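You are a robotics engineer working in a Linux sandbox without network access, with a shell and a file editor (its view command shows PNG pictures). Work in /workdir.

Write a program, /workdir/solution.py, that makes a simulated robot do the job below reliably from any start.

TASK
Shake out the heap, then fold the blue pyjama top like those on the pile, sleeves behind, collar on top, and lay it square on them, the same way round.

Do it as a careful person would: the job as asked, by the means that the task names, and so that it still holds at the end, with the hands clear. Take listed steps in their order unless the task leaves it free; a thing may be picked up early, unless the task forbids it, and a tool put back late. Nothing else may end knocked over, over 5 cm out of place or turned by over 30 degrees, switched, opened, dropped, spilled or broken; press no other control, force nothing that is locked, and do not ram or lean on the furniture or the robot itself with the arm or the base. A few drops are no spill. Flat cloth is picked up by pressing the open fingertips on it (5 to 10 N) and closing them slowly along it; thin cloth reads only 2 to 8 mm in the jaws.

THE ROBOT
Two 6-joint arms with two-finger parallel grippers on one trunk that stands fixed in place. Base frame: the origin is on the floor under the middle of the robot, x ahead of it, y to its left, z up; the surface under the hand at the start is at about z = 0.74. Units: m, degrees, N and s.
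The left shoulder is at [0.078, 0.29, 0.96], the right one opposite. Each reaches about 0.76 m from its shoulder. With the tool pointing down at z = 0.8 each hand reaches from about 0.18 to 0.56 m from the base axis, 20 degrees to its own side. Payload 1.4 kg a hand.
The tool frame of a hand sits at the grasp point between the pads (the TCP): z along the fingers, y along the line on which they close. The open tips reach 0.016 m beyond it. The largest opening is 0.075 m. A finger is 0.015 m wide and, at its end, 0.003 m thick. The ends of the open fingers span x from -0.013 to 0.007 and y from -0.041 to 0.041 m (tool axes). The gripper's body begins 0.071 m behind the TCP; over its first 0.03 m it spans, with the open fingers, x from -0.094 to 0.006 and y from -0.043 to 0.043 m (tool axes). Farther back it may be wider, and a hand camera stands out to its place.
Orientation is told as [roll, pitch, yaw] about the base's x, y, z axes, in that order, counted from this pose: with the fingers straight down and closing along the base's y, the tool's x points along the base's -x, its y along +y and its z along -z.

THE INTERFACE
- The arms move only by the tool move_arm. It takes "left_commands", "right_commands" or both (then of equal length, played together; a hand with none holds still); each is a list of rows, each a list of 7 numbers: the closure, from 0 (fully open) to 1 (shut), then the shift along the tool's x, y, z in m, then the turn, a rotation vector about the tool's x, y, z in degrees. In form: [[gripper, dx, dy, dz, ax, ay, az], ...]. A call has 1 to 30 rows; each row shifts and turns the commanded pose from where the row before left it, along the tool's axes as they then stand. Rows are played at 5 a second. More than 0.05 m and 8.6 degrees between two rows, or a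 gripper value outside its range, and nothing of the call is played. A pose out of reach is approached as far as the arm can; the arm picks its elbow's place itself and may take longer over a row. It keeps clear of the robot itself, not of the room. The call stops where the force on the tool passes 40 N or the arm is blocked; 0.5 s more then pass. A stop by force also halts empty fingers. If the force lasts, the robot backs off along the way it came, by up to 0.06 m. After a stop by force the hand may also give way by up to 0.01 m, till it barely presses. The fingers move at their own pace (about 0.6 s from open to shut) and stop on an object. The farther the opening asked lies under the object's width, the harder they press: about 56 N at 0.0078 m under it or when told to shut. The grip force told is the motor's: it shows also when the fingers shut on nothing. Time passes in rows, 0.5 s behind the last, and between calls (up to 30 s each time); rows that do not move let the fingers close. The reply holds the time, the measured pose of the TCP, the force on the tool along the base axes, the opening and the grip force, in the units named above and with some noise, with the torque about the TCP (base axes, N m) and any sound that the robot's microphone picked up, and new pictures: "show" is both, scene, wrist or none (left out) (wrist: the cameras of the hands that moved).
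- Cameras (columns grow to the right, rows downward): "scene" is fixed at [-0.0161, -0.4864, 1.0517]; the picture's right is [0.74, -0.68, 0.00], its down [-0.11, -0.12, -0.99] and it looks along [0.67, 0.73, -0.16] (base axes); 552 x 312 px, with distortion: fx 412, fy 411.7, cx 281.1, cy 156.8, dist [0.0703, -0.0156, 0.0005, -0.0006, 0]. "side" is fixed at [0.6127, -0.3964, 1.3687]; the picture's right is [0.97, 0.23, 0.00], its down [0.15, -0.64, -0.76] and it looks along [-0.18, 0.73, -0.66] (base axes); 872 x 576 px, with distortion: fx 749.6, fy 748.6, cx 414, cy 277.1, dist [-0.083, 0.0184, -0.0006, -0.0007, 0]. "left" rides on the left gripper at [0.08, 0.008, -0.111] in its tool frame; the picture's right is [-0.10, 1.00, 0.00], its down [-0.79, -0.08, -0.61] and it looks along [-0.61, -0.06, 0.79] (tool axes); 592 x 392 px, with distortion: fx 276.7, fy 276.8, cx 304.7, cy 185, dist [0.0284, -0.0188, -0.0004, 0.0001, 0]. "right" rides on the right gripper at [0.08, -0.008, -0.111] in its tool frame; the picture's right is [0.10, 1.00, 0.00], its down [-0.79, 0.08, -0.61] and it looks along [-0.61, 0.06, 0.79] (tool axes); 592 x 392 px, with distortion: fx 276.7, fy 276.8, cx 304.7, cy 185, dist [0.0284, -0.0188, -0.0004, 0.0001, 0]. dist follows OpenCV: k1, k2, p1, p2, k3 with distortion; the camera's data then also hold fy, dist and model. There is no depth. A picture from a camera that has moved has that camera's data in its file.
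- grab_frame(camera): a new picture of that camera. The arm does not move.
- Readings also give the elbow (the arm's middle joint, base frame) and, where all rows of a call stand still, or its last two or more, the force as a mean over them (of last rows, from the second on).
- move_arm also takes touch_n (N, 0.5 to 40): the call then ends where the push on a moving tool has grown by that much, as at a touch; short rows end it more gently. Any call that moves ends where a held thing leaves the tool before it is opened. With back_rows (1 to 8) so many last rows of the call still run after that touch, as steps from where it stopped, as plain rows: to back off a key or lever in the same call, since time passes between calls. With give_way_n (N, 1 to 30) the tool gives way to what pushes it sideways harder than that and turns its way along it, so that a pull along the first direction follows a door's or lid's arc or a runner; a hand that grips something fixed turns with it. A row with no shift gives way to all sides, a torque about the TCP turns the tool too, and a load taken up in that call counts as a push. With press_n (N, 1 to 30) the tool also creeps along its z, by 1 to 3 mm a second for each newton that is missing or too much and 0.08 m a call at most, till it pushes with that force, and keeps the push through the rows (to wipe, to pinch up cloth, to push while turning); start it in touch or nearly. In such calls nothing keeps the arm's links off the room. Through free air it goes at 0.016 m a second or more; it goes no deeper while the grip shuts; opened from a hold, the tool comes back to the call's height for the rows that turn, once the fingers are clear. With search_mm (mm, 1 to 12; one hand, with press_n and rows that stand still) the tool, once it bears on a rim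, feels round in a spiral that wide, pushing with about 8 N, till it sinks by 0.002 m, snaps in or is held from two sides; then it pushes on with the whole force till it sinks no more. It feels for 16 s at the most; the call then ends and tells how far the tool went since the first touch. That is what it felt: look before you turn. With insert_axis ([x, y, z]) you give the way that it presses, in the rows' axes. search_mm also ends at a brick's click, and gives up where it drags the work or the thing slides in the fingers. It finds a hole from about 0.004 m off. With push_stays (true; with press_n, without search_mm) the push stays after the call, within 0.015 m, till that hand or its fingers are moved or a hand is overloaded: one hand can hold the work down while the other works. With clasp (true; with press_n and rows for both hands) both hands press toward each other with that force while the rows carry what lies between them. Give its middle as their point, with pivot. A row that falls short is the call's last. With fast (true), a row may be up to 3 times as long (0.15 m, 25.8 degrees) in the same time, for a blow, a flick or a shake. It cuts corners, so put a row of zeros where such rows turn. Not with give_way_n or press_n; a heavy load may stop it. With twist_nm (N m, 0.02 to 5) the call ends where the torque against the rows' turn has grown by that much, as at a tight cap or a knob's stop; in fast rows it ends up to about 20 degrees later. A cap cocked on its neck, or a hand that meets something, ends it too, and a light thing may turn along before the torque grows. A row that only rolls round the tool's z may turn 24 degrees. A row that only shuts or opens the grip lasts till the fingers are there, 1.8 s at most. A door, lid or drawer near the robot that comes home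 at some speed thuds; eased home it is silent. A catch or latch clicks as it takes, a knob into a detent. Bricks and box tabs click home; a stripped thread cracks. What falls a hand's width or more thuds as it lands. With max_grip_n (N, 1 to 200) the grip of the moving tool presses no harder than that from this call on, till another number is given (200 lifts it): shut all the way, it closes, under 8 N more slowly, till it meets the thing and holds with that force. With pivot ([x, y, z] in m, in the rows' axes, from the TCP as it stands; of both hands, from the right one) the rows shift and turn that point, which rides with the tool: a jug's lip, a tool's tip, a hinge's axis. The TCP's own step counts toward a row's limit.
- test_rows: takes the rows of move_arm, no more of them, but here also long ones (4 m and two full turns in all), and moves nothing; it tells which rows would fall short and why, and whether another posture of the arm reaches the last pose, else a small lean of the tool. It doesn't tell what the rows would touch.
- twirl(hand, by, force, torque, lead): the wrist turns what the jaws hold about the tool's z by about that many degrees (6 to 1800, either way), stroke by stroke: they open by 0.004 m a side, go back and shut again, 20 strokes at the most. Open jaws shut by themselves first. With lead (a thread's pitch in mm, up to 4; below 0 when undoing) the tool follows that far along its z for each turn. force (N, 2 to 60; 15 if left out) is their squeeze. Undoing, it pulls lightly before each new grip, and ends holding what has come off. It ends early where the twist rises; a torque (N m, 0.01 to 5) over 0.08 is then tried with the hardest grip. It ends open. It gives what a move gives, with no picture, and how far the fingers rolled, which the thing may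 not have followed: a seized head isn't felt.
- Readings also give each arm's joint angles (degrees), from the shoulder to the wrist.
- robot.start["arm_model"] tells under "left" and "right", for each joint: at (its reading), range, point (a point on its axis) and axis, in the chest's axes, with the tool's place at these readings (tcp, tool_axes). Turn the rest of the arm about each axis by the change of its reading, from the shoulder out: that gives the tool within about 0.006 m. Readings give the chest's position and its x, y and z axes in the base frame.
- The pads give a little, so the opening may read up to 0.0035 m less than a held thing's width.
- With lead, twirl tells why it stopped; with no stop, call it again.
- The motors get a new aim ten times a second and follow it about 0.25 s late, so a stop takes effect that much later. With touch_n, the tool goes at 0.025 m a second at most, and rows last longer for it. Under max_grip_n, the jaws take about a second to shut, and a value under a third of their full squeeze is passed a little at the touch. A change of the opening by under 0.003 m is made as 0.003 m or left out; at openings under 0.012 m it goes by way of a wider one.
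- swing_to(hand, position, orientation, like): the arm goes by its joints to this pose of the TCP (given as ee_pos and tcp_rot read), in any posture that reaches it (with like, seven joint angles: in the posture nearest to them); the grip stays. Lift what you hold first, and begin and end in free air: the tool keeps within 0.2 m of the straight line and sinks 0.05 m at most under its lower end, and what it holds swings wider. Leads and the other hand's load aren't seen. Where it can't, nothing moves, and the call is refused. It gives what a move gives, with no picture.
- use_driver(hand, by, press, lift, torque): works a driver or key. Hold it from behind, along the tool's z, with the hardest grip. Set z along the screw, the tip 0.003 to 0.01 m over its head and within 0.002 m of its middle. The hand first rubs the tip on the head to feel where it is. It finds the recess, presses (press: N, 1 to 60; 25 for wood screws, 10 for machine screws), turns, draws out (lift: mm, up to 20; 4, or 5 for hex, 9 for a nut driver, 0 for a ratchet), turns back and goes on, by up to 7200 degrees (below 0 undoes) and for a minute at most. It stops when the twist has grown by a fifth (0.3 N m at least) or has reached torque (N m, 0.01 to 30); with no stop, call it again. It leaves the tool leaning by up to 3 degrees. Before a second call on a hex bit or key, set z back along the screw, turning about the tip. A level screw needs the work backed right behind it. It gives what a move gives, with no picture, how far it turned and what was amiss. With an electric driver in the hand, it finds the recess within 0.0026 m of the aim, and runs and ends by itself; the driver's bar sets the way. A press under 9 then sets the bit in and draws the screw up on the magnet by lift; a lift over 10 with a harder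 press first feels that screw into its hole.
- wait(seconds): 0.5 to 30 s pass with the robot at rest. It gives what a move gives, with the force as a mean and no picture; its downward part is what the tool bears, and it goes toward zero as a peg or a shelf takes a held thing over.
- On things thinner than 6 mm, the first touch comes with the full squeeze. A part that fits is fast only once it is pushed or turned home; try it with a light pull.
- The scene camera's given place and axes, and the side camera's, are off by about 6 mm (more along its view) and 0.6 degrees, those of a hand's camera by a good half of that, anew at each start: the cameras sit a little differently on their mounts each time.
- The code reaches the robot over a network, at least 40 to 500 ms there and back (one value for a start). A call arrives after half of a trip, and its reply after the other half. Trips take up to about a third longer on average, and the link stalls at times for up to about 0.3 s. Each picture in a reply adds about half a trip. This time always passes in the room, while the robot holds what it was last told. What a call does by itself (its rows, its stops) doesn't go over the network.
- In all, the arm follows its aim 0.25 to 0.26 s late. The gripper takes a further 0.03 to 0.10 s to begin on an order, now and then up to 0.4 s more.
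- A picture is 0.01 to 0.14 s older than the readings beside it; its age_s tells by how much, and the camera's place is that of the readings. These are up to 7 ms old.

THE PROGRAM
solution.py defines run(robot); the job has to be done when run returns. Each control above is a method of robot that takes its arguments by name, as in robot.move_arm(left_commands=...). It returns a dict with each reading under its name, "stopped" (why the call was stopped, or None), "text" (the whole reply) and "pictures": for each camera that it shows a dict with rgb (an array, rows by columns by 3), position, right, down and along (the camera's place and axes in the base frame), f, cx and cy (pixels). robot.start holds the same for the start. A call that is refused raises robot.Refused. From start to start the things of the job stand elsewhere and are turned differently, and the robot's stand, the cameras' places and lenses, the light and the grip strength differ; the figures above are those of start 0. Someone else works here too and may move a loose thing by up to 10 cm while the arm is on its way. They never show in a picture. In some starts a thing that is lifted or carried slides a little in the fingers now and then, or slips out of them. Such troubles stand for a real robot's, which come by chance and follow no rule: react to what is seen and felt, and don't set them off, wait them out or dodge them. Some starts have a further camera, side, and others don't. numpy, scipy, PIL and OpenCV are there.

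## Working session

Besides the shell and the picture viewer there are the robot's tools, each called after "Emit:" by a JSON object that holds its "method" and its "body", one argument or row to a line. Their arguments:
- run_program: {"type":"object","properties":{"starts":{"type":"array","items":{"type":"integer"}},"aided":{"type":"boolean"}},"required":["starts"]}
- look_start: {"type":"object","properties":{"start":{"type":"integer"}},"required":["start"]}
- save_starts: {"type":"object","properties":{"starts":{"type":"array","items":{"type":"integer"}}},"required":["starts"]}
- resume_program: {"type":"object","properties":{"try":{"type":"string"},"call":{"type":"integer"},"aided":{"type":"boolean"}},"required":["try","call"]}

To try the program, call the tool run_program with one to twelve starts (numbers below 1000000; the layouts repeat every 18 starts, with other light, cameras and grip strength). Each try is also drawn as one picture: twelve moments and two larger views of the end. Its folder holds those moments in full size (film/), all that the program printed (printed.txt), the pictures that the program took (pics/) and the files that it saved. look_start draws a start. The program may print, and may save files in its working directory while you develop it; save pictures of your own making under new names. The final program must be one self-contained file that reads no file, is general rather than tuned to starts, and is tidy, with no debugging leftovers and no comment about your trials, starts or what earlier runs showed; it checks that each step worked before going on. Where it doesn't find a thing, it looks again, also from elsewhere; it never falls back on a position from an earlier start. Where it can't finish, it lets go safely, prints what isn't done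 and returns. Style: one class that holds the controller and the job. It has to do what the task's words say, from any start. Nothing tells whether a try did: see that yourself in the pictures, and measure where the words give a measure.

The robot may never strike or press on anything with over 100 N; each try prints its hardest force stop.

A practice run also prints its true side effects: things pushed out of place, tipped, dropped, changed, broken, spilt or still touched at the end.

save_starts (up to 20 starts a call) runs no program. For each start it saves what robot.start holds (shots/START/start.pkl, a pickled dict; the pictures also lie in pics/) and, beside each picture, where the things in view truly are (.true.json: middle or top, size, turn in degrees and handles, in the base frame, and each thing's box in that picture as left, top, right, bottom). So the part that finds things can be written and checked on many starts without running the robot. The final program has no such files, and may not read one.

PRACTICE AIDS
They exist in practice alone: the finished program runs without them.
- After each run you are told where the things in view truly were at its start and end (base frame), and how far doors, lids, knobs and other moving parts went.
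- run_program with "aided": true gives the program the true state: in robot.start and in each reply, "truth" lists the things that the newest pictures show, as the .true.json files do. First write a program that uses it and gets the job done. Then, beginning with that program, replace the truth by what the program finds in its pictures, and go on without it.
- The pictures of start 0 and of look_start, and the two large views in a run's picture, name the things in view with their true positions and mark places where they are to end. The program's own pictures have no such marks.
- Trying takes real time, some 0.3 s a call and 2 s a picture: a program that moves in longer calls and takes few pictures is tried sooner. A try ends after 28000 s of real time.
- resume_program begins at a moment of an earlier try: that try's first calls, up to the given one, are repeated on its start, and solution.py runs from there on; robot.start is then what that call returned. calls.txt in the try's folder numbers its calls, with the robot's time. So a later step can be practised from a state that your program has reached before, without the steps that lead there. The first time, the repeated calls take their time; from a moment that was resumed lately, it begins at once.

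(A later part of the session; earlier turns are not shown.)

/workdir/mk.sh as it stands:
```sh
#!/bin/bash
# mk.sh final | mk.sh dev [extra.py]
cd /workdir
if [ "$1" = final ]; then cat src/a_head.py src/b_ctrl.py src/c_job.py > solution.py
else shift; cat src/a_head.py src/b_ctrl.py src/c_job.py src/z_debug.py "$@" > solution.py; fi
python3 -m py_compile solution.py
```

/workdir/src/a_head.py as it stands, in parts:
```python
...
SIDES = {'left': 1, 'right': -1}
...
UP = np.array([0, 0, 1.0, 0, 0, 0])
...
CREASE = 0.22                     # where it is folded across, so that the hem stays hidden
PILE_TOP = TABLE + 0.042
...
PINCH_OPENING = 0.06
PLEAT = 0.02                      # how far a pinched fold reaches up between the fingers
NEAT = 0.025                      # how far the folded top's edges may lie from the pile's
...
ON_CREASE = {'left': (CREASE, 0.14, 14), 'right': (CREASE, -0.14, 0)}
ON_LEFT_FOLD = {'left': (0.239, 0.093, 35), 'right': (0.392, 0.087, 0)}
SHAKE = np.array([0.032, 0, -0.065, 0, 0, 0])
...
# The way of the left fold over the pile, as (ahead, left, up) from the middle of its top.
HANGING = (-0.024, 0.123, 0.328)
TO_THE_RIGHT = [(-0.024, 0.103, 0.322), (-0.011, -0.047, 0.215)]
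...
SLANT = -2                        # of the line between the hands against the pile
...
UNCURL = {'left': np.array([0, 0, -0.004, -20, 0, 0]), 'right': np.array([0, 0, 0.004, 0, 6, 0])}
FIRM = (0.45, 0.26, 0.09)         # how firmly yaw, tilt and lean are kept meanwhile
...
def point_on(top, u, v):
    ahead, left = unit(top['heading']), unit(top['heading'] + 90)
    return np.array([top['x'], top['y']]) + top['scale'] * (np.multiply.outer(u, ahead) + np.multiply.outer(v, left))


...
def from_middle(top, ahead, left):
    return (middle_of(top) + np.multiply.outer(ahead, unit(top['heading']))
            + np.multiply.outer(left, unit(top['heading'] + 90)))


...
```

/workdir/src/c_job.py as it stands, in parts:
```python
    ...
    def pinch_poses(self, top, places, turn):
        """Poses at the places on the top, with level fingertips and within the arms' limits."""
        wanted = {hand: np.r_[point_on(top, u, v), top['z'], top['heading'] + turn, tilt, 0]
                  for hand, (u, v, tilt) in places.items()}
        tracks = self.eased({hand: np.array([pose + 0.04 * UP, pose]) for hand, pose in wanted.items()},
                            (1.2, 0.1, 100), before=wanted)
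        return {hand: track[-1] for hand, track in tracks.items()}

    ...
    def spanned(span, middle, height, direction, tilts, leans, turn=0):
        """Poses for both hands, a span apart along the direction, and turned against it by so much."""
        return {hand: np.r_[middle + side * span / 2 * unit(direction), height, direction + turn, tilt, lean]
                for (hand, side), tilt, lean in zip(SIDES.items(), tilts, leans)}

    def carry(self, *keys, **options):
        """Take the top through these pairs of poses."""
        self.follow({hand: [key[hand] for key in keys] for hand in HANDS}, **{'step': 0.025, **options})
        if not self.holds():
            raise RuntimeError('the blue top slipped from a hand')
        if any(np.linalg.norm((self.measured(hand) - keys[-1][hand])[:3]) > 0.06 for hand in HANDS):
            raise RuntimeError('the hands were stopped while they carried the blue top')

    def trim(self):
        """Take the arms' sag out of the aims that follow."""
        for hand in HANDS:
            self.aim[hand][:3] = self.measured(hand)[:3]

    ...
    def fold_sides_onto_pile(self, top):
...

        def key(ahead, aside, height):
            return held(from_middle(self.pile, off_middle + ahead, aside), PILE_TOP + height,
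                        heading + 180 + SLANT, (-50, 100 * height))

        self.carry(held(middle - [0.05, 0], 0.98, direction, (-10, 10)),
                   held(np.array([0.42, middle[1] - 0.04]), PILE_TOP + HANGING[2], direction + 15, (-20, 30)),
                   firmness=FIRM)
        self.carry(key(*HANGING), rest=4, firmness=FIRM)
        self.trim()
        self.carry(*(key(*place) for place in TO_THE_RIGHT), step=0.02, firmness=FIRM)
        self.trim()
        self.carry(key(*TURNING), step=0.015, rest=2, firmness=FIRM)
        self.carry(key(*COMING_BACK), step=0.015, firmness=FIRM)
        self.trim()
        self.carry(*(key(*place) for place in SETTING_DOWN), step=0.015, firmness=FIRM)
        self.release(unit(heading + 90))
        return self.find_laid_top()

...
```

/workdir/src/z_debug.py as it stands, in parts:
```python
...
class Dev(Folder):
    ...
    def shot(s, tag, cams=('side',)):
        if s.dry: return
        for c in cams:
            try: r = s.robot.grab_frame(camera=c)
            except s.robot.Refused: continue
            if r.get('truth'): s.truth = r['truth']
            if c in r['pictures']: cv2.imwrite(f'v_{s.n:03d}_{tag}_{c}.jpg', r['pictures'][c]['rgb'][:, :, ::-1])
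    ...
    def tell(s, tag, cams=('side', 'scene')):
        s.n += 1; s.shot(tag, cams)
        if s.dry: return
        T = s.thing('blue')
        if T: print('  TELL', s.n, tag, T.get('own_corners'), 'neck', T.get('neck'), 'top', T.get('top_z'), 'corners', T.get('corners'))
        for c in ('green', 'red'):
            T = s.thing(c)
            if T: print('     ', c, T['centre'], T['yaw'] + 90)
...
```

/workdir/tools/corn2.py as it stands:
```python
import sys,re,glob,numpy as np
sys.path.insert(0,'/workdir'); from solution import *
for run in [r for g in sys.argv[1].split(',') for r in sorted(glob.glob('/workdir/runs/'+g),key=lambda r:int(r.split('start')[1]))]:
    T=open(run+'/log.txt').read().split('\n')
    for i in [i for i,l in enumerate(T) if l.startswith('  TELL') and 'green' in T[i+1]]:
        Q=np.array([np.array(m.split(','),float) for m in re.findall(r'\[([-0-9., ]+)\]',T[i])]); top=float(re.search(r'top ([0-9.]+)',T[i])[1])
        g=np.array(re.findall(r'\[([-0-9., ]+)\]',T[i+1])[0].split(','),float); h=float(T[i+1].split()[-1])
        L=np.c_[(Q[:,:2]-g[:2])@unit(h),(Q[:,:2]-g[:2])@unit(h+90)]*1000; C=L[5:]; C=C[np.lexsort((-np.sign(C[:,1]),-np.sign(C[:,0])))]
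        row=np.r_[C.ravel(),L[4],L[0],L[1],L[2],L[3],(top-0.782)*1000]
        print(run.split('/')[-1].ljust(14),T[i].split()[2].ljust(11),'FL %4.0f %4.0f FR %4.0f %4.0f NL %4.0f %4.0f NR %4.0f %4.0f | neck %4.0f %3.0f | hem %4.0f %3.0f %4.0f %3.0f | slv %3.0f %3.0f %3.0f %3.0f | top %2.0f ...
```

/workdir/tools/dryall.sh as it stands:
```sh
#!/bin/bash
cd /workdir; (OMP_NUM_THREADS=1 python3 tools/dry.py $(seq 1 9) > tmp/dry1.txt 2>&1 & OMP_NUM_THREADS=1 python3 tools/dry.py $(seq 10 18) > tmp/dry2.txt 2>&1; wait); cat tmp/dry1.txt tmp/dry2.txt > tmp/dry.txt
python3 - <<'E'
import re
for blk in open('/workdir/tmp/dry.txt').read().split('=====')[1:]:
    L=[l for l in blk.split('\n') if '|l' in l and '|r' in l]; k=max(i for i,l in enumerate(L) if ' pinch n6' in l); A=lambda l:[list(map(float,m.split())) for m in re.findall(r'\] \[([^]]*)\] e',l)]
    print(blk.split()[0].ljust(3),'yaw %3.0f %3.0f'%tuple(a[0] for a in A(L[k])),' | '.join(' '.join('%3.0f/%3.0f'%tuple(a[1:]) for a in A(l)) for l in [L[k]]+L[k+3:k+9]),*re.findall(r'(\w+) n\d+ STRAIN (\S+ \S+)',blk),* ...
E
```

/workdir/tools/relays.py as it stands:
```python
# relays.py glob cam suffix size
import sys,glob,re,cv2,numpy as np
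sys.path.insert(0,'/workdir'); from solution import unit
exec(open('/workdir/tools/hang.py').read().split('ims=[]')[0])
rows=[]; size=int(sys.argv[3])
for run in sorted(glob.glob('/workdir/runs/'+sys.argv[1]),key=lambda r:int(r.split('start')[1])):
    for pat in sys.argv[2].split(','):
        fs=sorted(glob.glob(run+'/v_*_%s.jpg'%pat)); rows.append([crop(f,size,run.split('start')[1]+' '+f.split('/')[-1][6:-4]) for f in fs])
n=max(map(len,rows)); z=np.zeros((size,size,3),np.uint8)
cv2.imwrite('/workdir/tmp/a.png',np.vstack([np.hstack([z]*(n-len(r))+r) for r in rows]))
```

View /workdir/tmp/a.png

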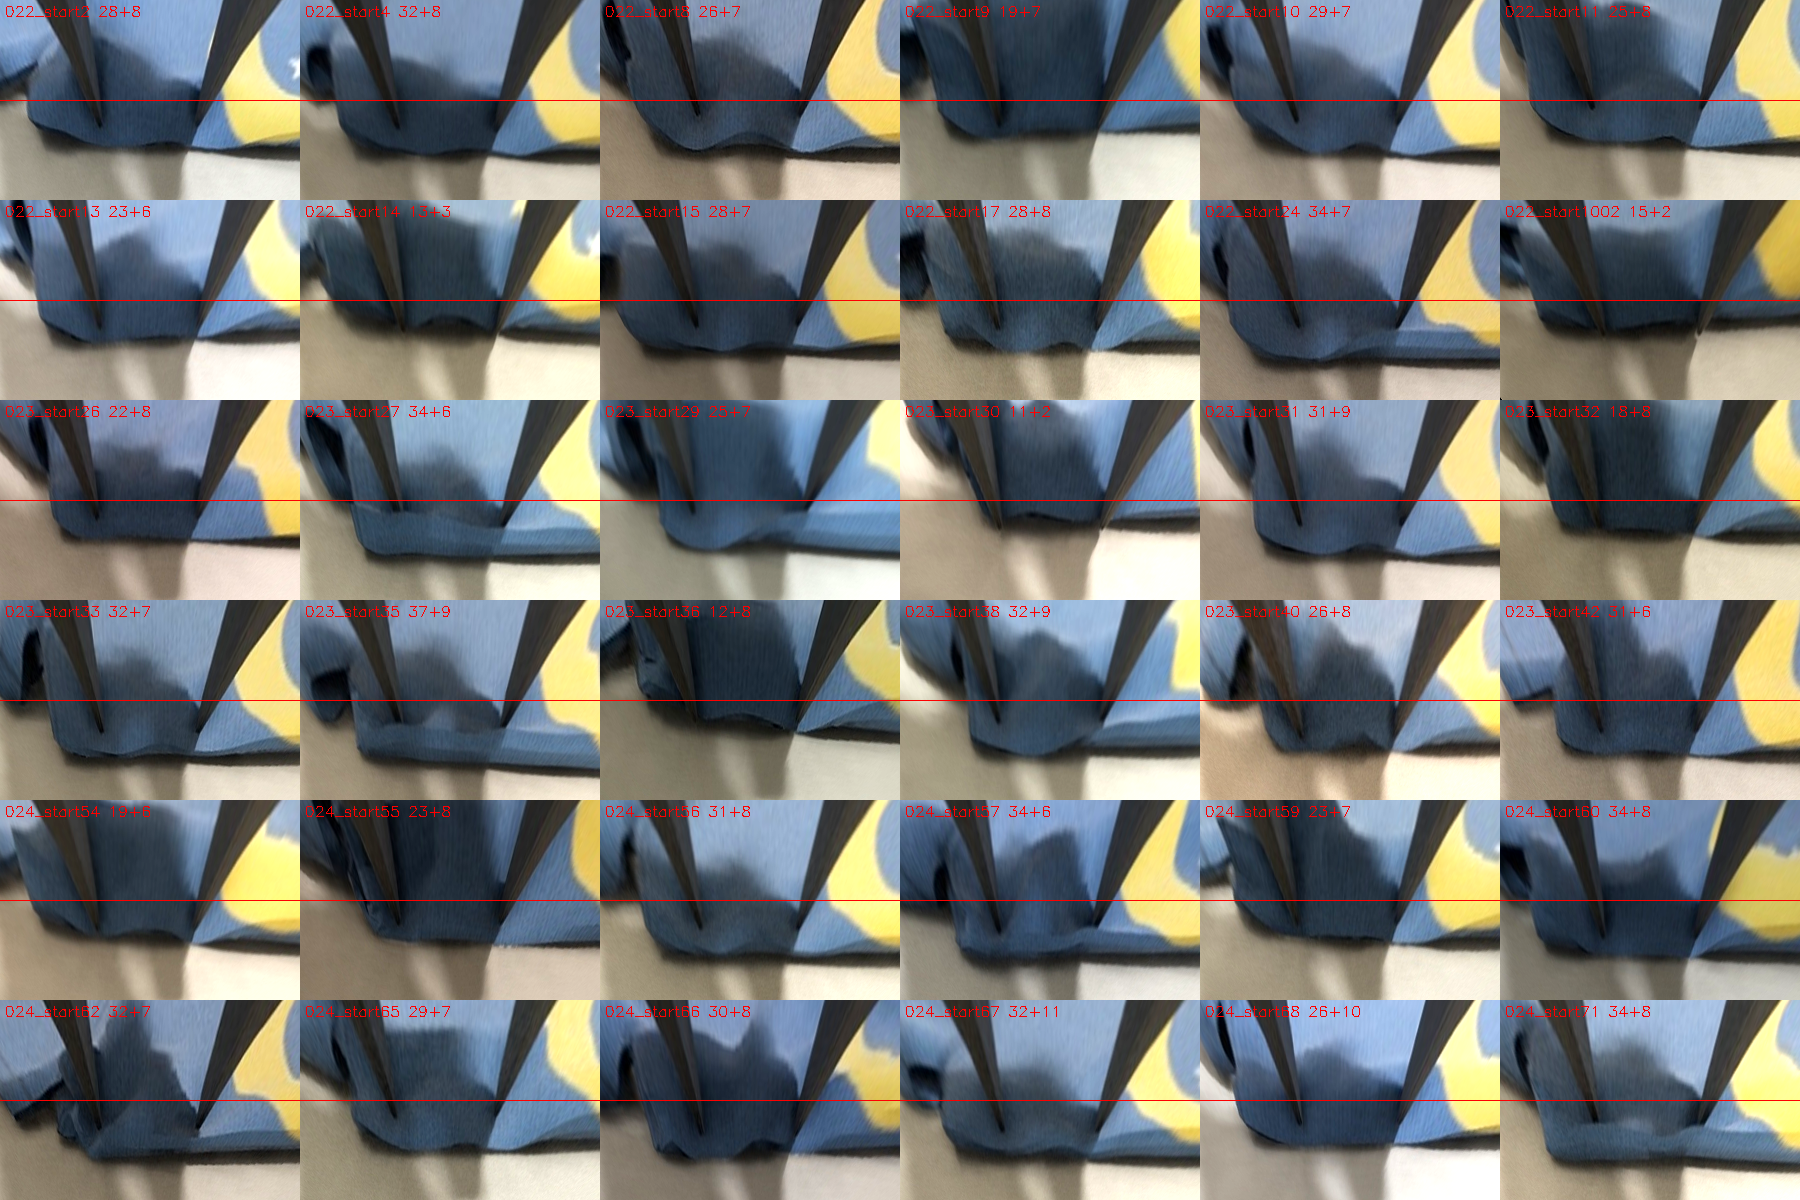

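```bash
cd /workdir && cat > dev/relay2.py <<'E'

def relay(s, st, tag, path, back=None, lean=-50, rlean=100, fan=-15):
    heading = s.pile['heading']; print('  RELAY', tag)
    span, tilts = st['span'], np.add(st['tilts'], (fan, 0))
    def key(ahead, aside, height, slant=0, skew=0, lean=lean):
        hanging = np.interp(height, (0.16, 0.328), (0, 1))
        poses = s.spanned(span, from_middle(s.pile, st['off'] + ahead, aside), PILE_TOP + height, heading + 180 + SLANT + slant, tilts, (lean, rlean * height), -180)
        return {h: p + hanging * UNCURL[h] - SIDES[h] * skew / 2 * UP for h, p in poses.items()}
    s.carry(key(0.01, 0.03, 0.12), key(0, 0.05, 0.25), key(*path[0]), rest=3, firmness=FIRM, step=0.04)
    s.shot(tag + '_k1', ('scene',))
    s.trim()
    s.carry(*(key(*place) for place in path[1:]), step=0.02, rest=1, firmness=FIRM)
    s.shot(tag + '_k3', ('scene',))
    s.trim()
    s.carry(*(key(*place) for place in back or [(0.01, 0.023, 0.05), (0.01, 0.043, 0.032), (0.01, 0.069, 0.024)]), step=0.018, firmness=FIRM)
    s.tell(tag + '_end')
H0 = [(-0.013, 0.123, 0.328), (-0.013, 0.103, 0.322)]; M = (0, -0.047, 0.215); TU = (0.003, -0.096, 0.178)
PLAN = [('fwd', dict(path=[(-0.07, 0.123, 0.328), (-0.06, -0.03, 0.215), (-0.055, -0.08, 0.16), (0.04, -0.09, 0.16), TU])),
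        ('drag', dict(path=[(-0.013, 0.28, 0.328), (0, 0.15, 0.16), (0.003, -0.11, 0.12), (0.003, -0.11, 0.2), TU])),
        ('over', dict(path=H0 + [M, (0.003, -0.11, 0.16), (0.003, -0.16, 0.1), TU])),
        ('low', dict(path=H0 + [M, TU, (0.003, -0.1, 0.1)])),
        ('sl+', dict(path=[(-0.013, 0.123, 0.328, 20), (0, -0.047, 0.215, 20), TU + (10,)])),
        ('sl-', dict(path=[(-0.013, 0.123, 0.328, -20), (0, -0.047, 0.215, -20), TU + (-10,)])),
        ('lean', dict(path=[(-0.013, 0.2, 0.328, 0, 0, 0), (-0.013, 0.103, 0.322, 0, 0, 0), M + (0, 0, 0), TU + (0, 0, 0)], rlean=0)),
        ('skew-', dict(path=[(0.03, 0.123, 0.328, 0, -0.025), (0.03, -0.047, 0.215, 0, -0.025), TU])),
        ('skew+', dict(path=[(-0.08, 0.123, 0.328, 0, 0.05), (-0.05, -0.047, 0.215, 0, 0.05), TU]))]
def peek(s, tag): pass
E
./mk.sh dev dev/states.py dev/relay.py dev/relay2.py
```

```text
(no output)
```

Emit:
{"method": "resume_program", "body": {
  "try": "024_start67",
  "call": 81,
  "aided": true
}}

```text
start 67: the program ran to its end; ended at 252 s after 64 calls; force stops 0; side effects: pyjama pile was pushed out of place; pyjama top is still touched; picture: runs/026_start67/film.png
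truly, at the start (base frame, m): blue pyjama top middle [0.474, 0.042, 0.742], its own corners (two of the hem, then the upper outer ends) [[0.245, 0.211, 0.742], [0.241, -0.122, 0.742], [0.586, -0.212, 0.743], [0.592, 0.293, 0.743]], the middle of its top edge [0.677, 0.039, 0.742], 100% lying open; folded green pyjama top middle [0.461, -0.388, 0.771], turned -70.0 degrees; folded red pyjama top middle [0.458, -0.383, 0.75], turned -73.0 degrees
truly, at the end (base frame, m): blue pyjama top middle [0.433, -0.239, 0.796], its own corners (two of the hem, then the upper outer ends) [[0.535, -0.226, 0.783], [0.516, -0.238, 0.783], [0.46, -0.168, 0.782], [0.469, -0.261, 0.8]], the middle of its top edge [0.547, -0.248, 0.786], 24% lying open; folded green pyjama top middle [0.442, -0.24, 0.771], turned -92.0 degrees; folded red pyjama top middle [0.437, -0.248, 0.75], turned -90.0 degrees
```

```bash
cd /workdir; grep -h 'STOP\|Not done' runs/026_*/log.txt | cut -c1-250; python3 tools/corn2.py '026_*'; python3 tools/relays.py '026_*' k1_scene,k3_scene,end_scene,end_side 215
```

```text
026_start67    fwd_end     FL   90   67 FR  105  -73 NL -116   81 NR -106 -105 | neck  102   4 | hem   90  24   63   4 | slv -23  51  26 -28 | top 49
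026_start67    drag_end    FL  119   39 FR   96 -102 NL -112   80 NR -106  -98 | neck  104  -3 | hem   92  21   81 -33 | slv  20  32  23 -40 | top 47
026_start67    over_end    FL  101   54 FR   99  -87 NL -114   84 NR -102  -82 | neck  101  -0 | hem   89  23   78  -6 | slv  16  62  19 -21 | top 50
026_start67    low_end     FL  121   42 FR   96  -94 NL -111   80 NR  -85  -91 | neck  104  -4 | hem   95  23   77 -10 | slv  14  60  23 -22 | top 47
026_start67    sl+_end     FL  121   40 FR   98  -90 NL -112   78 NR  -90  -73 | neck  103  -4 | hem   91  19   69  13 | slv  27  61  23 -22 | top 48
026_start67    sl-_end     FL  122   40 FR  100  -89 NL -112   77 NR  -95  -80 | neck  105  -7 | hem   93  19   76  -2 | slv  11  67  25 -22 | top 45
026_start67    lean_end    FL  121   42 FR  103  -87 NL -113   76 NR -100  -58 | neck  106  -4 | hem   92  15   88  -1 | slv  34  72  25 -27 | top 46
026_start67    skew-_end   FL  122   41 FR  100  -90 NL -111   76 NR  -99  -63 | neck  105  -5 | hem   93  19   82  -3 | slv  23  67  27 -31 | top 49
026_start67    skew+_end   FL  122   41 FR  105  -82 NL -113   78 NR -105  -65 | neck  105  -4 | hem   92  17   74   5 | slv  15  73  28 -20 | top 44
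```

View /workdir/tmp/a.png

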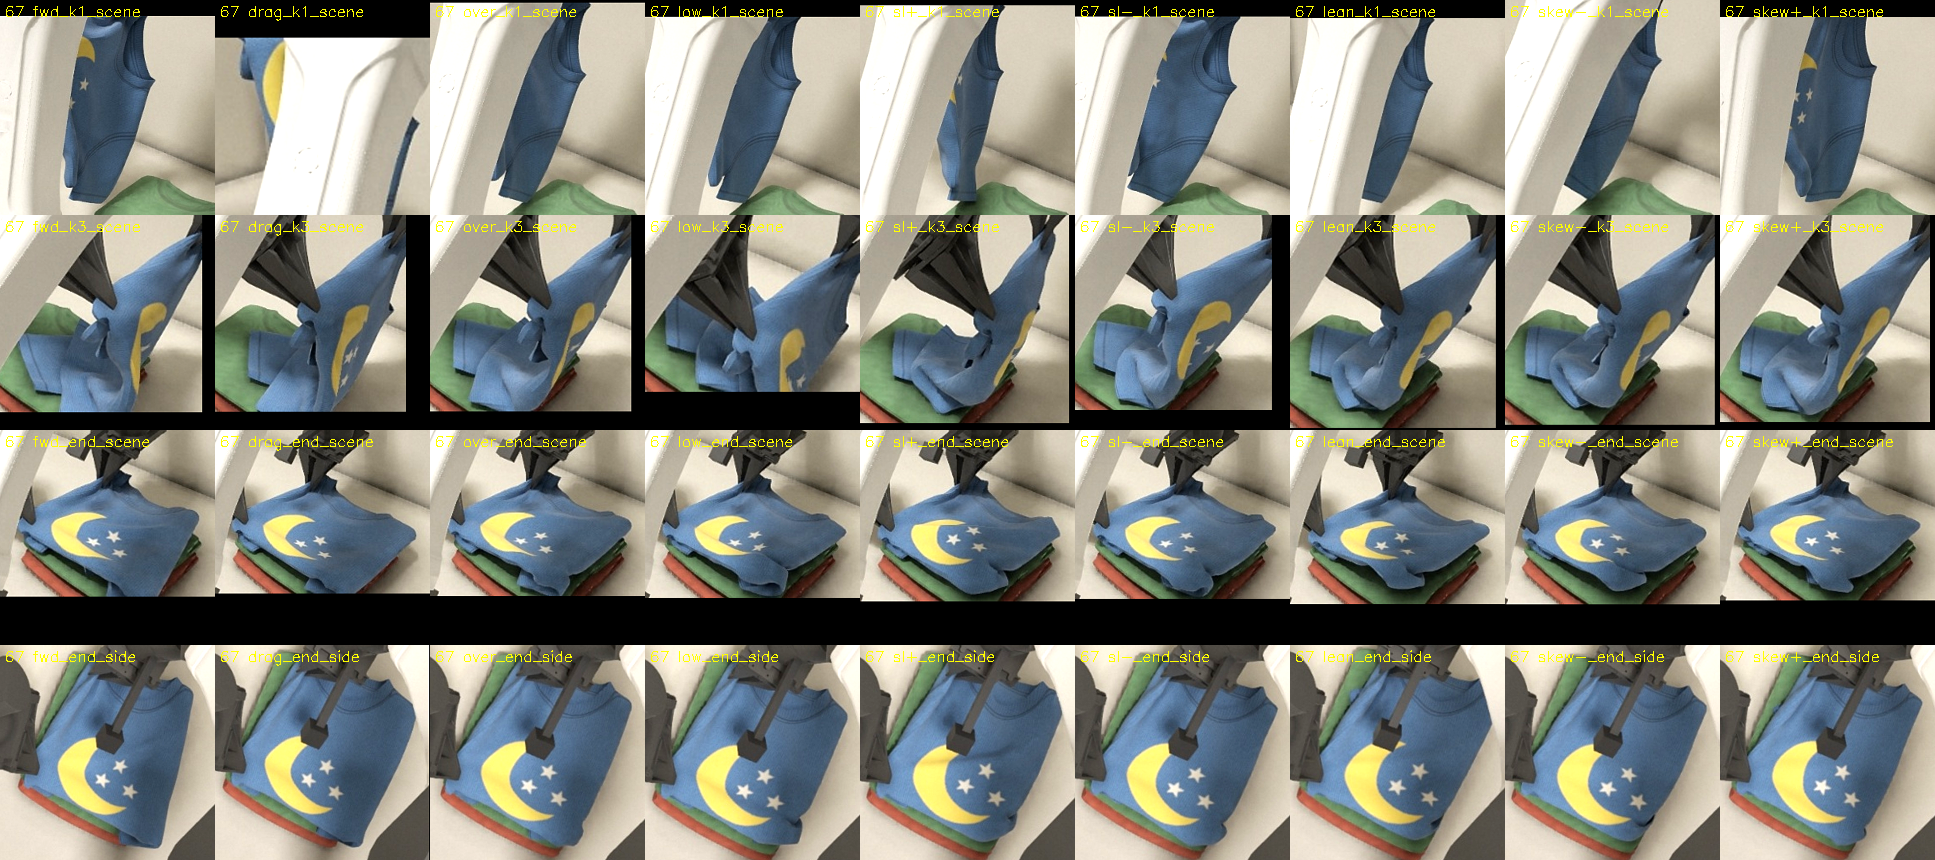

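```bash
cd /workdir && python3 - <<'E'
p='src/a_head.py'; s=open(p).read()
a=s.index("HANGING = "); b=s.index("FAN = ")
s=s[:a]+'''HANGING = (-0.013, 0.24, 0.328)
DRAGGING = [(0, 0.12, 0.16), (0.003, -0.095, 0.12)]
TURNING = (0.003, -0.1, 0.188)
COMING_BACK = (0.01, 0.023, 0.05)
SETTING_DOWN = [(0.01, 0.043, 0.032), (0.01, 0.069, 0.024)]
'''+s[b:]
s=s.replace("ON_LEFT_FOLD = {'left': (0.239, 0.093, 35)","ON_LEFT_FOLD = {'left': (CREASE, 0.093, 35)")
s=s.replace("PLEAT = 0.02 ","INSET = 0.02                      # how far a pinch stays from a crease that is there already\nPLEAT = 0.02 ")
open(p,'w').write(s)
p='src/c_job.py'; s=open(p).read()
s=s.replace('''        wanted = {hand: np.r_[point_on(top, u, v), top['z'], top['heading'] + turn, tilt, 0]
                  for hand, (u, v, tilt) in places.items()}
''','''        wanted = {}
        for hand, (u, v, tilt) in places.items():
            u = max(u, top['crease'] + top['crease_slant'] * v + INSET)
            wanted[hand] = np.r_[point_on(top, u, v), top['z'], top['heading'] + turn, tilt, 0]
''')
s=s.replace("self.carry(*(key(*place) for place in TO_THE_RIGHT), step=0.02, firmness=FIRM)","self.carry(*(key(*place) for place in DRAGGING), step=0.02, firmness=FIRM)")
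s=s.replace("self.carry(key(*HANGING), rest=4, firmness=FIRM)","self.carry(key(*HANGING), rest=3, firmness=FIRM)")
open(p,'w').write(s)
E
./mk.sh dev && tools/dryall.sh
```

```text
1   yaw -78 -78  35/ -0   0/  0 |  28/ 11   4/ 37 |  27/-43   8/ 42 |  20/-51   0/ 12 |  22/-59   2/ 15 |  20/-52   0/  7 |  20/-51  -0/  5 ['0.027 0.091 0.126']
2   yaw -78 -78  35/  0  -0/  0 |  28/ 11   4/ 37 |  29/-38  12/ 54 |  20/-52   0/ 13 |  22/-59   8/ 18 |  20/-51   1/  7 |  20/-50   5/  4 ['0.028 0.114 0.097']
3   yaw -78 -78  35/ -0   0/  0 |  28/ 11   4/ 37 |  23/-40   8/ 42 |  20/-50   0/ 13 |  21/-58   2/ 15 |  20/-51   0/  7 |  20/-51  -0/  5 ['0.028 0.139 0.098']
4   yaw -78 -78  35/ -0  -0/  0 |  28/ 11   4/ 37 |  35/-36  12/ 51 |  21/-54   0/ 13 |  24/-60   6/ 12 |  20/-51   1/  7 |  20/-50   5/  9 ['0.028 0.077 0.06 ']
5   yaw -78 -78  35/ -0  -0/  0 |  28/ 11   4/ 37 |  28/-33   9/ 49 |  20/-51   0/ 12 |  22/-59   5/ 16 |  20/-52   0/  7 |  20/-51  -0/  5 ['0.029 0.078 0.123']
6   yaw -78 -78  35/  0  -0/  0 |  28/ 11   4/ 37 |  20/-41  11/ 38 |  20/-50   0/ 13 |  18/-58   4/ 16 |  20/-52   0/  7 |  18/-50  -0/  5 ['0.027 0.176 0.061']
7   yaw -78 -78  35/  0  -0/  0 |  28/ 11   4/ 37 |  19/-33   7/ 41 |  20/-50   0/ 13 |  17/-56   5/ 16 |  20/-51   0/  7 |  17/-48  -0/  5 ['0.029 0.129 0.094']
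8   yaw -78 -78  35/  0  -0/  0 |  28/ 11   4/ 37 |  20/-43   9/ 41 |  20/-50   0/ 13 |  19/-56   4/ 16 |  20/-51   0/  7 |  20/-50  -0/  5 ['0.066 0.125 0.091']
9   yaw -78 -78  35/  0  -0/  0 |  28/ 11   4/ 37 |  29/-36  12/ 53 |  20/-53   0/ 14 |  22/-60   8/ 17 |  20/-52   0/  7 |  20/-51  -0/  5 ['0.051 0.129 0.121']
10  yaw -78 -78  35/  0  -0/ -0 |  28/ 11   4/ 37 |  29/-25   9/ 48 |  20/-51   0/ 13 |  22/-59   5/ 16 |  20/-52   0/  7 |  20/-51  -0/  5 ['0.031 0.132 0.114']
11  yaw -78 -78  35/ -0   0/  0 |  28/ 11   4/ 37 |  37/-42  16/ 59 |  22/-57   5/  9 |  23/-66  11/ 20 |  20/-53   4/ 14 |  20/-50   2/ 21 ['0.044 0.14  0.095']
12  yaw -78 -78  35/  0  -0/ -0 |  28/ 11   4/ 37 |  24/-37   8/ 41 |  20/-51   0/ 12 |  22/-59   3/ 15 |  20/-52   0/  7 |  20/-51  -0/  5 ['0.027 0.111 0.028']
13  yaw -78 -78  35/  0  -0/ -0 |  28/ 11   4/ 37 |  20/-40   8/ 52 |  19/-54   3/ 12 |  21/-54  11/ 11 |  20/-51   1/  6 |  20/-50  -0/  4 ['0.049 0.146 0.085']
14  yaw -78 -78  35/  0  -0/  0 |  28/ 11   4/ 37 |  37/-29  10/ 55 |  21/-55   0/ 13 |  23/-64   6/ 18 |  20/-53   0/  8 |  20/-51   5/ -2 ['0.028 0.026 0.116']
15  yaw -78 -78  35/ -0  -0/  0 |  28/ 11   4/ 37 |  27/-23  15/ 49 |  20/-51   1/ 11 |  26/-55  10/  6 |  20/-51   0/  5 |  20/-50   4/ -4 ['0.029 0.168 0.129']
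16  yaw -78 -79  39/  0   7/  0 |  34/  6  19/ 42 |  25/-39  13/ 35 |  24/-50   7/ 13 |  24/-57   9/ 17 |  24/-51   7/  7 |  24/-51   7/  5 ['0.029 0.071 0.051']
17  yaw -78 -78  35/ -0  -0/  0 |  28/ 11   4/ 37 |  44/-55   9/ 50 |  23/-59   5/-14 |  24/-68   7/-15 |  20/-54   0/  1 |  20/-52  -0/  2 ['0.028 0.211 0.063']
18  yaw -78 -78  35/  0  -0/ -0 |  28/ 11   4/ 37 |  24/-33  10/ 53 |  20/-50  -0/ 13 |  22/-57   8/ 16 |  20/-51   0/  7 |  20/-51  -0/  5 ['0.078 0.188 0.026']
```

```bash
cd /workdir && sed -i 's/^HANGING = (-0.013, 0.24, 0.328)/HANGING = (-0.013, 0.24, 0.3)/' src/a_head.py && ./mk.sh dev && tools/dryall.sh
```

```text
1   yaw -78 -78  35/ -0   0/  0 |  29/  4   2/ 31 |  24/-37   7/ 37 |  20/-51   0/ 12 |  22/-59   2/ 15 |  20/-52   0/  7 |  20/-51  -0/  5 ['0.027 0.091 0.126']
2   yaw -78 -78  35/  0  -0/  0 |  29/  4   2/ 31 |  26/-30   9/ 51 |  20/-52   0/ 13 |  22/-60   8/ 18 |  20/-51   1/  7 |  20/-50   5/  4 ['0.028 0.114 0.097']
3   yaw -78 -78  35/ -0   0/  0 |  29/  4   2/ 31 |  21/-42   8/ 36 |  20/-50   0/ 13 |  22/-58   2/ 15 |  20/-52   0/  7 |  20/-51  -0/  5 ['0.028 0.139 0.098']
4   yaw -78 -78  35/ -0  -0/  0 |  29/  4   2/ 31 |  31/-36   9/ 50 |  21/-54  -0/ 13 |  22/-63   6/ 18 |  20/-51   1/  7 |  20/-50   5/  9 ['0.028 0.077 0.06 ']
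5   yaw -78 -78  35/ -0  -0/  0 |  29/  4   2/ 31 |  24/-34   9/ 44 |  20/-51   0/ 12 |  22/-59   5/ 16 |  20/-52   0/  7 |  20/-51  -0/  5 ['0.029 0.078 0.123']
6   yaw -78 -78  35/  0  -0/  0 |  29/  4   2/ 31 |  20/-41   9/ 33 |  20/-50   0/ 13 |  18/-58   4/ 16 |  20/-51   0/  7 |  18/-50  -0/  5 ['0.027 0.176 0.061']
7   yaw -78 -78  35/  0  -0/  0 |  29/  4   2/ 31 |  20/-40   8/ 35 |  20/-50   0/ 13 |  17/-56   4/ 15 |  20/-51   0/  7 |  17/-48  -0/  5 ['0.029 0.129 0.094']
8   yaw -78 -78  35/  0  -0/  0 |  29/  4   2/ 31 |  20/-40   7/ 36 |  20/-50   0/ 13 |  19/-56   4/ 16 |  20/-51   0/  7 |  20/-50  -0/  5 ['0.066 0.125 0.091']
9   yaw -78 -78  35/  0  -0/  0 |  29/  4   2/ 31 |  27/-23  13/ 47 |  21/-53   0/ 13 |  22/-61   8/ 17 |  20/-52   0/  7 |  20/-51  -0/  5 ['0.051 0.129 0.121']
10  yaw -78 -78  35/  0  -0/ -0 |  29/  4   2/ 31 |  23/-35   9/ 42 |  20/-52   0/ 13 |  22/-59   5/ 16 |  20/-52   0/  7 |  20/-51  -0/  5 ['0.031 0.132 0.114']
11  yaw -78 -78  35/ -0   0/  0 |  29/  4   2/ 31 |  35/-31  11/ 59 |  22/-57   5/  9 |  24/-66  11/ 19 |  20/-53   4/ 14 |  20/-50   2/ 21 ['0.044 0.14  0.095']
12  yaw -78 -78  35/  0  -0/ -0 |  29/  4   2/ 31 |  21/-32   8/ 36 |  20/-51   0/ 12 |  22/-59   3/ 15 |  20/-52   0/  7 |  20/-51  -0/  5 ['0.027 0.111 0.028']
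13  yaw -78 -78  35/  0  -0/ -0 |  29/  4   2/ 31 |  20/-41  10/ 48 |  19/-54   3/ 13 |  21/-54  11/ 11 |  20/-51   1/  6 |  20/-50  -0/  4 ['0.049 0.146 0.085']
14  yaw -78 -78  35/  0  -0/  0 |  29/  4   2/ 31 |  34/-20  11/ 49 |  21/-55   0/ 12 |  23/-63   7/ 15 |  20/-53   0/  7 |  20/-51   5/ -2 ['0.028 0.026 0.116']
15  yaw -78 -78  35/ -0  -0/  0 |  29/  4   2/ 31 |  20/-32  10/ 50 |  20/-51   1/  9 |  21/-59  10/  6 |  20/-52   0/  5 |  20/-50   4/ -4 ['0.029 0.168 0.129']
16  yaw -78 -79  39/  0   7/  0 |  32/  2  14/ 41 |  25/-44  13/ 31 |  24/-50   7/ 13 |  25/-57   8/ 17 |  24/-51   7/  7 |  24/-51   7/  5 ['0.029 0.071 0.051']
17  yaw -78 -78  35/ -0  -0/  0 |  29/  4   2/ 31 |  43/-40   9/ 45 |  23/-59   5/-15 |  25/-68   7/-15 |  20/-54   0/  1 |  20/-52  -0/  2 ['0.028 0.211 0.063']
18  yaw -78 -78  35/  0  -0/ -0 |  29/  4   2/ 31 |  21/-37   9/ 48 |  20/-50   0/ 13 |  22/-57   8/ 16 |  20/-51   0/  7 |  20/-51  -0/  5 ['0.078 0.188 0.026']
```

Emit:
{"method": "run_program", "body": {
  "starts": [72,74,75,76,77,79,81,83,85,87,88,89],
  "aided": true
}}

```text
start 72: the program ran to its end; ended at 175 s after 115 calls; force stops 0; side effects: none; picture: runs/027_start72/film.png
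truly, at the start (base frame, m): blue pyjama top middle [0.513, 0.102, 0.742], its own corners (two of the hem, then the upper outer ends) [[0.283, 0.27, 0.742], [0.28, -0.063, 0.742], [0.626, -0.151, 0.743], [0.63, 0.353, 0.743]], the middle of its top edge [0.716, 0.101, 0.742], 100% lying open; folded green pyjama top middle [0.441, -0.406, 0.771], turned -83.0 degrees; folded red pyjama top middle [0.441, -0.398, 0.75], turned -85.0 degrees
truly, at the end (base frame, m): blue pyjama top middle [0.444, -0.394, 0.795], its own corners (two of the hem, then the upper outer ends) [[0.541, -0.35, 0.783], [0.535, -0.368, 0.784], [0.458, -0.318, 0.783], [0.475, -0.429, 0.796]], the middle of its top edge [0.555, -0.375, 0.792], 26% lying open; folded green pyjama top middle [0.449, -0.397, 0.771], turned -77.0 degrees; folded red pyjama top middle [0.45, -0.394, 0.75], turned -79.0 degrees; bathroom door lever middle [0.089, -0.719, 1.021], turned to -0.0 degrees (shut 0.0, open 40.0)
truly, parts that move: bathroom door lever turns from 0 (shut) to 40 (open) degrees: -0 at the start, -0 to -0 on the way, -0 at the end
real 1576

start 74: the program ran to its end; ended at 152 s after 103 calls; force stops 0; side effects: none; picture: runs/027_start74/film.png
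truly, at the start (base frame, m): blue pyjama top middle [0.463, 0.007, 0.742], its own corners (two of the hem, then the upper outer ends) [[0.238, 0.182, 0.742], [0.225, -0.151, 0.742], [0.568, -0.25, 0.743], [0.588, 0.254, 0.743]], the middle of its top edge [0.666, -0.001, 0.742], 100% lying open
truly, at the end (base frame, m): blue pyjama top middle [0.495, -0.414, 0.795], its own corners (two of the hem, then the upper outer ends) [[0.589, -0.367, 0.783], [0.586, -0.382, 0.785], [0.509, -0.339, 0.783], [0.524, -0.429, 0.8]], the middle of its top edge [0.604, -0.387, 0.796], 26% lying open; folded green pyjama top middle [0.504, -0.416, 0.771], turned -75.0 degrees; folded red pyjama top middle [0.502, -0.413, 0.75], turned -74.0 degrees
real 1456

start 75: the program ran to its end; ended at 159 s after 103 calls; force stops 0; side effects: none; picture: runs/027_start75/film.png
truly, at the start (base frame, m): blue pyjama top middle [0.418, 0.044, 0.742], its own corners (two of the hem, then the upper outer ends) [[0.191, 0.216, 0.742], [0.182, -0.117, 0.742], [0.526, -0.212, 0.743], [0.539, 0.293, 0.743]], the middle of its top edge [0.621, 0.038, 0.742], 100% lying open; folded green pyjama top middle [0.365, -0.395, 0.771], turned -97.0 degrees; folded red pyjama top middle [0.363, -0.398, 0.75], turned -100.0 degrees
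truly, at the end (base frame, m): blue pyjama top middle [0.361, -0.389, 0.794], its own corners (two of the hem, then the upper outer ends) [[0.466, -0.384, 0.783], [0.459, -0.398, 0.793], [0.397, -0.316, 0.783], [0.383, -0.427, 0.794]], the middle of its top edge [0.471, -0.412, 0.793], 26% lying open; folded green pyjama top middle [0.366, -0.39, 0.771], turned -97.0 degrees; folded red pyjama top middle [0.362, -0.399, 0.75], turned -99.0 degrees
real 1487

start 76: the program ran to its end; ended at 170 s after 113 calls; force stops 0; side effects: none; picture: runs/027_start76/film.png
truly, at the start (base frame, m): blue pyjama top middle [0.451, -0.032, 0.742], its own corners (two of the hem, then the upper outer ends) [[0.223, 0.139, 0.742], [0.216, -0.194, 0.742], [0.56, -0.287, 0.743], [0.571, 0.218, 0.743]], the middle of its top edge [0.654, -0.037, 0.742], 100% lying open; folded green pyjama top middle [0.454, -0.495, 0.771], turned -110.0 degrees
truly, at the end (base frame, m): blue pyjama top middle [0.418, -0.472, 0.794], its own corners (two of the hem, then the upper outer ends) [[0.525, -0.481, 0.783], [0.511, -0.494, 0.783], [0.451, -0.407, 0.782], [0.446, -0.491, 0.796]], the middle of its top edge [0.518, -0.526, 0.789], 26% lying open; folded green pyjama top middle [0.428, -0.475, 0.771], turned -114.0 degrees; folded red pyjama top middle [0.424, -0.475, 0.75], turned -114.0 degrees
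real 1491

start 77: the program ran to its end; ended at 160 s after 103 calls; force stops 0; side effects: none; picture: runs/027_start77/film.png
truly, at the start (base frame, m): blue pyjama top middle [0.447, -0.032, 0.742], its own corners (two of the hem, then the upper outer ends) [[0.217, 0.136, 0.742], [0.214, -0.197, 0.742], [0.56, -0.286, 0.743], [0.564, 0.219, 0.743]], the middle of its top edge [0.65, -0.034, 0.742], 100% lying open; folded green pyjama top middle [0.446, -0.448, 0.771], turned -86.0 degrees; folded red pyjama top middle [0.446, -0.443, 0.75], turned -89.0 degrees
truly, at the end (base frame, m): blue pyjama top middle [0.445, -0.44, 0.795], its own corners (two of the hem, then the upper outer ends) [[0.535, -0.405, 0.783], [0.54, -0.426, 0.783], [0.44, -0.373, 0.783], [0.494, -0.461, 0.794]], the middle of its top edge [0.558, -0.432, 0.791], 26% lying open; folded green pyjama top middle [0.444, -0.443, 0.771], turned -79.0 degrees; folded red pyjama top middle [0.449, -0.44, 0.75], turned -83.0 degrees
real 1469

start 79: the program ran to its end; ended at 153 s after 103 calls; force stops 0; side effects: none; picture: runs/027_start79/film.png
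truly, at the start (base frame, m): blue pyjama top middle [0.419, 0.032, 0.742], its own corners (two of the hem, then the upper outer ends) [[0.189, 0.2, 0.742], [0.187, -0.133, 0.742], [0.531, -0.221, 0.743], [0.535, 0.283, 0.743]], the middle of its top edge [0.622, 0.031, 0.742], 100% lying open; folded green pyjama top middle [0.349, -0.405, 0.771], turned -81.0 degrees; folded red pyjama top middle [0.349, -0.396, 0.75], turned -84.0 degrees
truly, at the end (base frame, m): blue pyjama top middle [0.356, -0.405, 0.795], its own corners (two of the hem, then the upper outer ends) [[0.449, -0.355, 0.783], [0.444, -0.391, 0.783], [0.378, -0.343, 0.783], [0.398, -0.436, 0.798]], the middle of its top edge [0.461, -0.381, 0.791], 26% lying open; folded green pyjama top middle [0.358, -0.399, 0.771], turned -79.0 degrees; folded red pyjama top middle [0.36, -0.395, 0.75], turned -83.0 degrees
real 1461

start 81: the program ran to its end; ended at 183 s after 111 calls; force stops 0; side effects: none; picture: runs/027_start81/film.png
truly, at the start (base frame, m): blue pyjama top middle [0.499, 0.022, 0.742], its own corners (two of the hem, then the upper outer ends) [[0.269, 0.19, 0.742], [0.267, -0.143, 0.742], [0.612, -0.231, 0.743], [0.615, 0.273, 0.743]], the middle of its top edge [0.702, 0.021, 0.742], 100% lying open; folded green pyjama top middle [0.489, -0.398, 0.771], turned -88.0 degrees; folded red pyjama top middle [0.488, -0.394, 0.75], turned -90.0 degrees
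truly, at the end (base frame, m): blue pyjama top middle [0.485, -0.387, 0.795], its own corners (two of the hem, then the upper outer ends) [[0.58, -0.338, 0.783], [0.562, -0.358, 0.785], [0.474, -0.32, 0.783], [0.537, -0.395, 0.796]], the middle of its top edge [0.597, -0.366, 0.784], 26% lying open; folded green pyjama top middle [0.492, -0.381, 0.771], turned -77.0 degrees; folded red pyjama top middle [0.491, -0.377, 0.75], turned -77.0 degrees
truly, parts that move: bathroom door lever turns from 0 (shut) to 40 (open) degrees: -0 at the start, -0 to -0 on the way, -0 at the end
real 1610

start 83: the program ran to its end; ended at 177 s after 111 calls; force stops 0; side effects: none; picture: runs/027_start83/film.png
truly, at the start (base frame, m): blue pyjama top middle [0.506, 0.033, 0.742], its own corners (two of the hem, then the upper outer ends) [[0.271, 0.194, 0.742], [0.278, -0.139, 0.742], [0.626, -0.217, 0.743], [0.613, 0.287, 0.741]], the middle of its top edge [0.709, 0.037, 0.742], 100% lying open
truly, at the end (base frame, m): blue pyjama top middle [0.495, -0.391, 0.794], its own corners (two of the hem, then the upper outer ends) [[0.604, -0.361, 0.783], [0.605, -0.422, 0.783], [0.534, -0.34, 0.783], [0.511, -0.43, 0.792]], the middle of its top edge [0.6, -0.398, 0.79], 27% lying open; folded green pyjama top middle [0.498, -0.392, 0.771], turned -95.0 degrees; folded red pyjama top middle [0.496, -0.396, 0.75], turned -94.0 degrees
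real 1635

start 85: the program ran to its end; ended at 156 s after 103 calls; force stops 0; side effects: none; picture: runs/027_start85/film.png
truly, at the start (base frame, m): blue pyjama top middle [0.474, 0.042, 0.742], its own corners (two of the hem, then the upper outer ends) [[0.245, 0.211, 0.742], [0.241, -0.122, 0.742], [0.586, -0.212, 0.743], [0.592, 0.293, 0.743]], the middle of its top edge [0.677, 0.039, 0.742], 100% lying open; folded green pyjama top middle [0.461, -0.388, 0.771], turned -70.0 degrees; folded red pyjama top middle [0.458, -0.383, 0.75], turned -73.0 degrees
truly, at the end (base frame, m): blue pyjama top middle [0.464, -0.376, 0.794], its own corners (two of the hem, then the upper outer ends) [[0.548, -0.311, 0.783], [0.543, -0.35, 0.785], [0.449, -0.311, 0.783], [0.518, -0.382, 0.801]], the middle of its top edge [0.565, -0.332, 0.786], 27% lying open; folded green pyjama top middle [0.469, -0.376, 0.771], turned -64.0 degrees; folded red pyjama top middle [0.465, -0.382, 0.75], turned -63.0 degrees
real 1493

start 87: the program ran to its end; ended at 200 s after 108 calls; force stops 0; side effects: none; picture: runs/027_start87/film.png
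truly, at the start (base frame, m): blue pyjama top middle [0.463, 0.074, 0.742], its own corners (two of the hem, then the upper outer ends) [[0.234, 0.244, 0.742], [0.229, -0.089, 0.742], [0.574, -0.18, 0.743], [0.582, 0.324, 0.743]], the middle of its top edge [0.666, 0.07, 0.742], 100% lying open; folded green pyjama top middle [0.474, -0.341, 0.771], turned -89.0 degrees; folded red pyjama top middle [0.473, -0.338, 0.75], turned -92.0 degrees
truly, at the end (base frame, m): blue pyjama top middle [0.466, -0.332, 0.794], its own corners (two of the hem, then the upper outer ends) [[0.563, -0.302, 0.783], [0.565, -0.322, 0.783], [0.479, -0.265, 0.783], [0.506, -0.354, 0.794]], the middle of its top edge [0.579, -0.32, 0.797], 26% lying open; folded green pyjama top middle [0.476, -0.332, 0.771], turned -84.0 degrees; folded red pyjama top middle [0.477, -0.328, 0.75], turned -83.0 degrees
real 1601

start 88: the program ran to its end; ended at 177 s after 110 calls; force stops 0; side effects: none; picture: runs/027_start88/film.png
truly, at the start (base frame, m): blue pyjama top middle [0.403, -0.03, 0.742], its own corners (two of the hem, then the upper outer ends) [[0.172, 0.137, 0.742], [0.171, -0.196, 0.742], [0.517, -0.283, 0.743], [0.518, 0.222, 0.743]], the middle of its top edge [0.606, -0.031, 0.742], 100% lying open; folded green pyjama top middle [0.337, -0.51, 0.771], turned -102.0 degrees; folded red pyjama top middle [0.335, -0.51, 0.75], turned -104.0 degrees
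truly, at the end (base frame, m): blue pyjama top middle [0.327, -0.505, 0.794], its own corners (two of the hem, then the upper outer ends) [[0.428, -0.509, 0.783], [0.405, -0.553, 0.783], [0.375, -0.467, 0.783], [0.328, -0.542, 0.79]], the middle of its top edge [0.435, -0.532, 0.786], 28% lying open; folded green pyjama top middle [0.323, -0.5, 0.771], turned -106.0 degrees; folded red pyjama top middle [0.319, -0.5, 0.75], turned -107.0 degrees
real 1597

start 89: the program ran to its end; ended at 170 s after 90 calls; force stops 0; side effects: none; picture: runs/027_start89/film.png
truly, at the start (base frame, m): blue pyjama top middle [0.45, 0.125, 0.742], its own corners (two of the hem, then the upper outer ends) [[0.222, 0.295, 0.742], [0.216, -0.037, 0.742], [0.56, -0.129, 0.743], [0.569, 0.375, 0.743]], the middle of its top edge [0.653, 0.121, 0.742], 100% lying open; folded green pyjama top middle [0.417, -0.325, 0.771], turned -123.0 degrees; folded red pyjama top middle [0.415, -0.317, 0.75], turned -125.0 degrees
truly, at the end (base frame, m): blue pyjama top middle [0.411, -0.322, 0.796], its own corners (two of the hem, then the upper outer ends) [[0.495, -0.346, 0.787], [0.489, -0.373, 0.783], [0.457, -0.273, 0.783], [0.422, -0.368, 0.791]], the middle of its top edge [0.505, -0.382, 0.783], 26% lying open; folded green pyjama top middle [0.417, -0.325, 0.771], turned -123.0 degrees; folded red pyjama top middle [0.415, -0.317, 0.75], turned -125.0 degrees
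truly, parts that move: bathroom door lever turns from 0 (shut) to 40 (open) degrees: -0 at the start, -0 to -0 on the way, -0 at the end
real 1586
```

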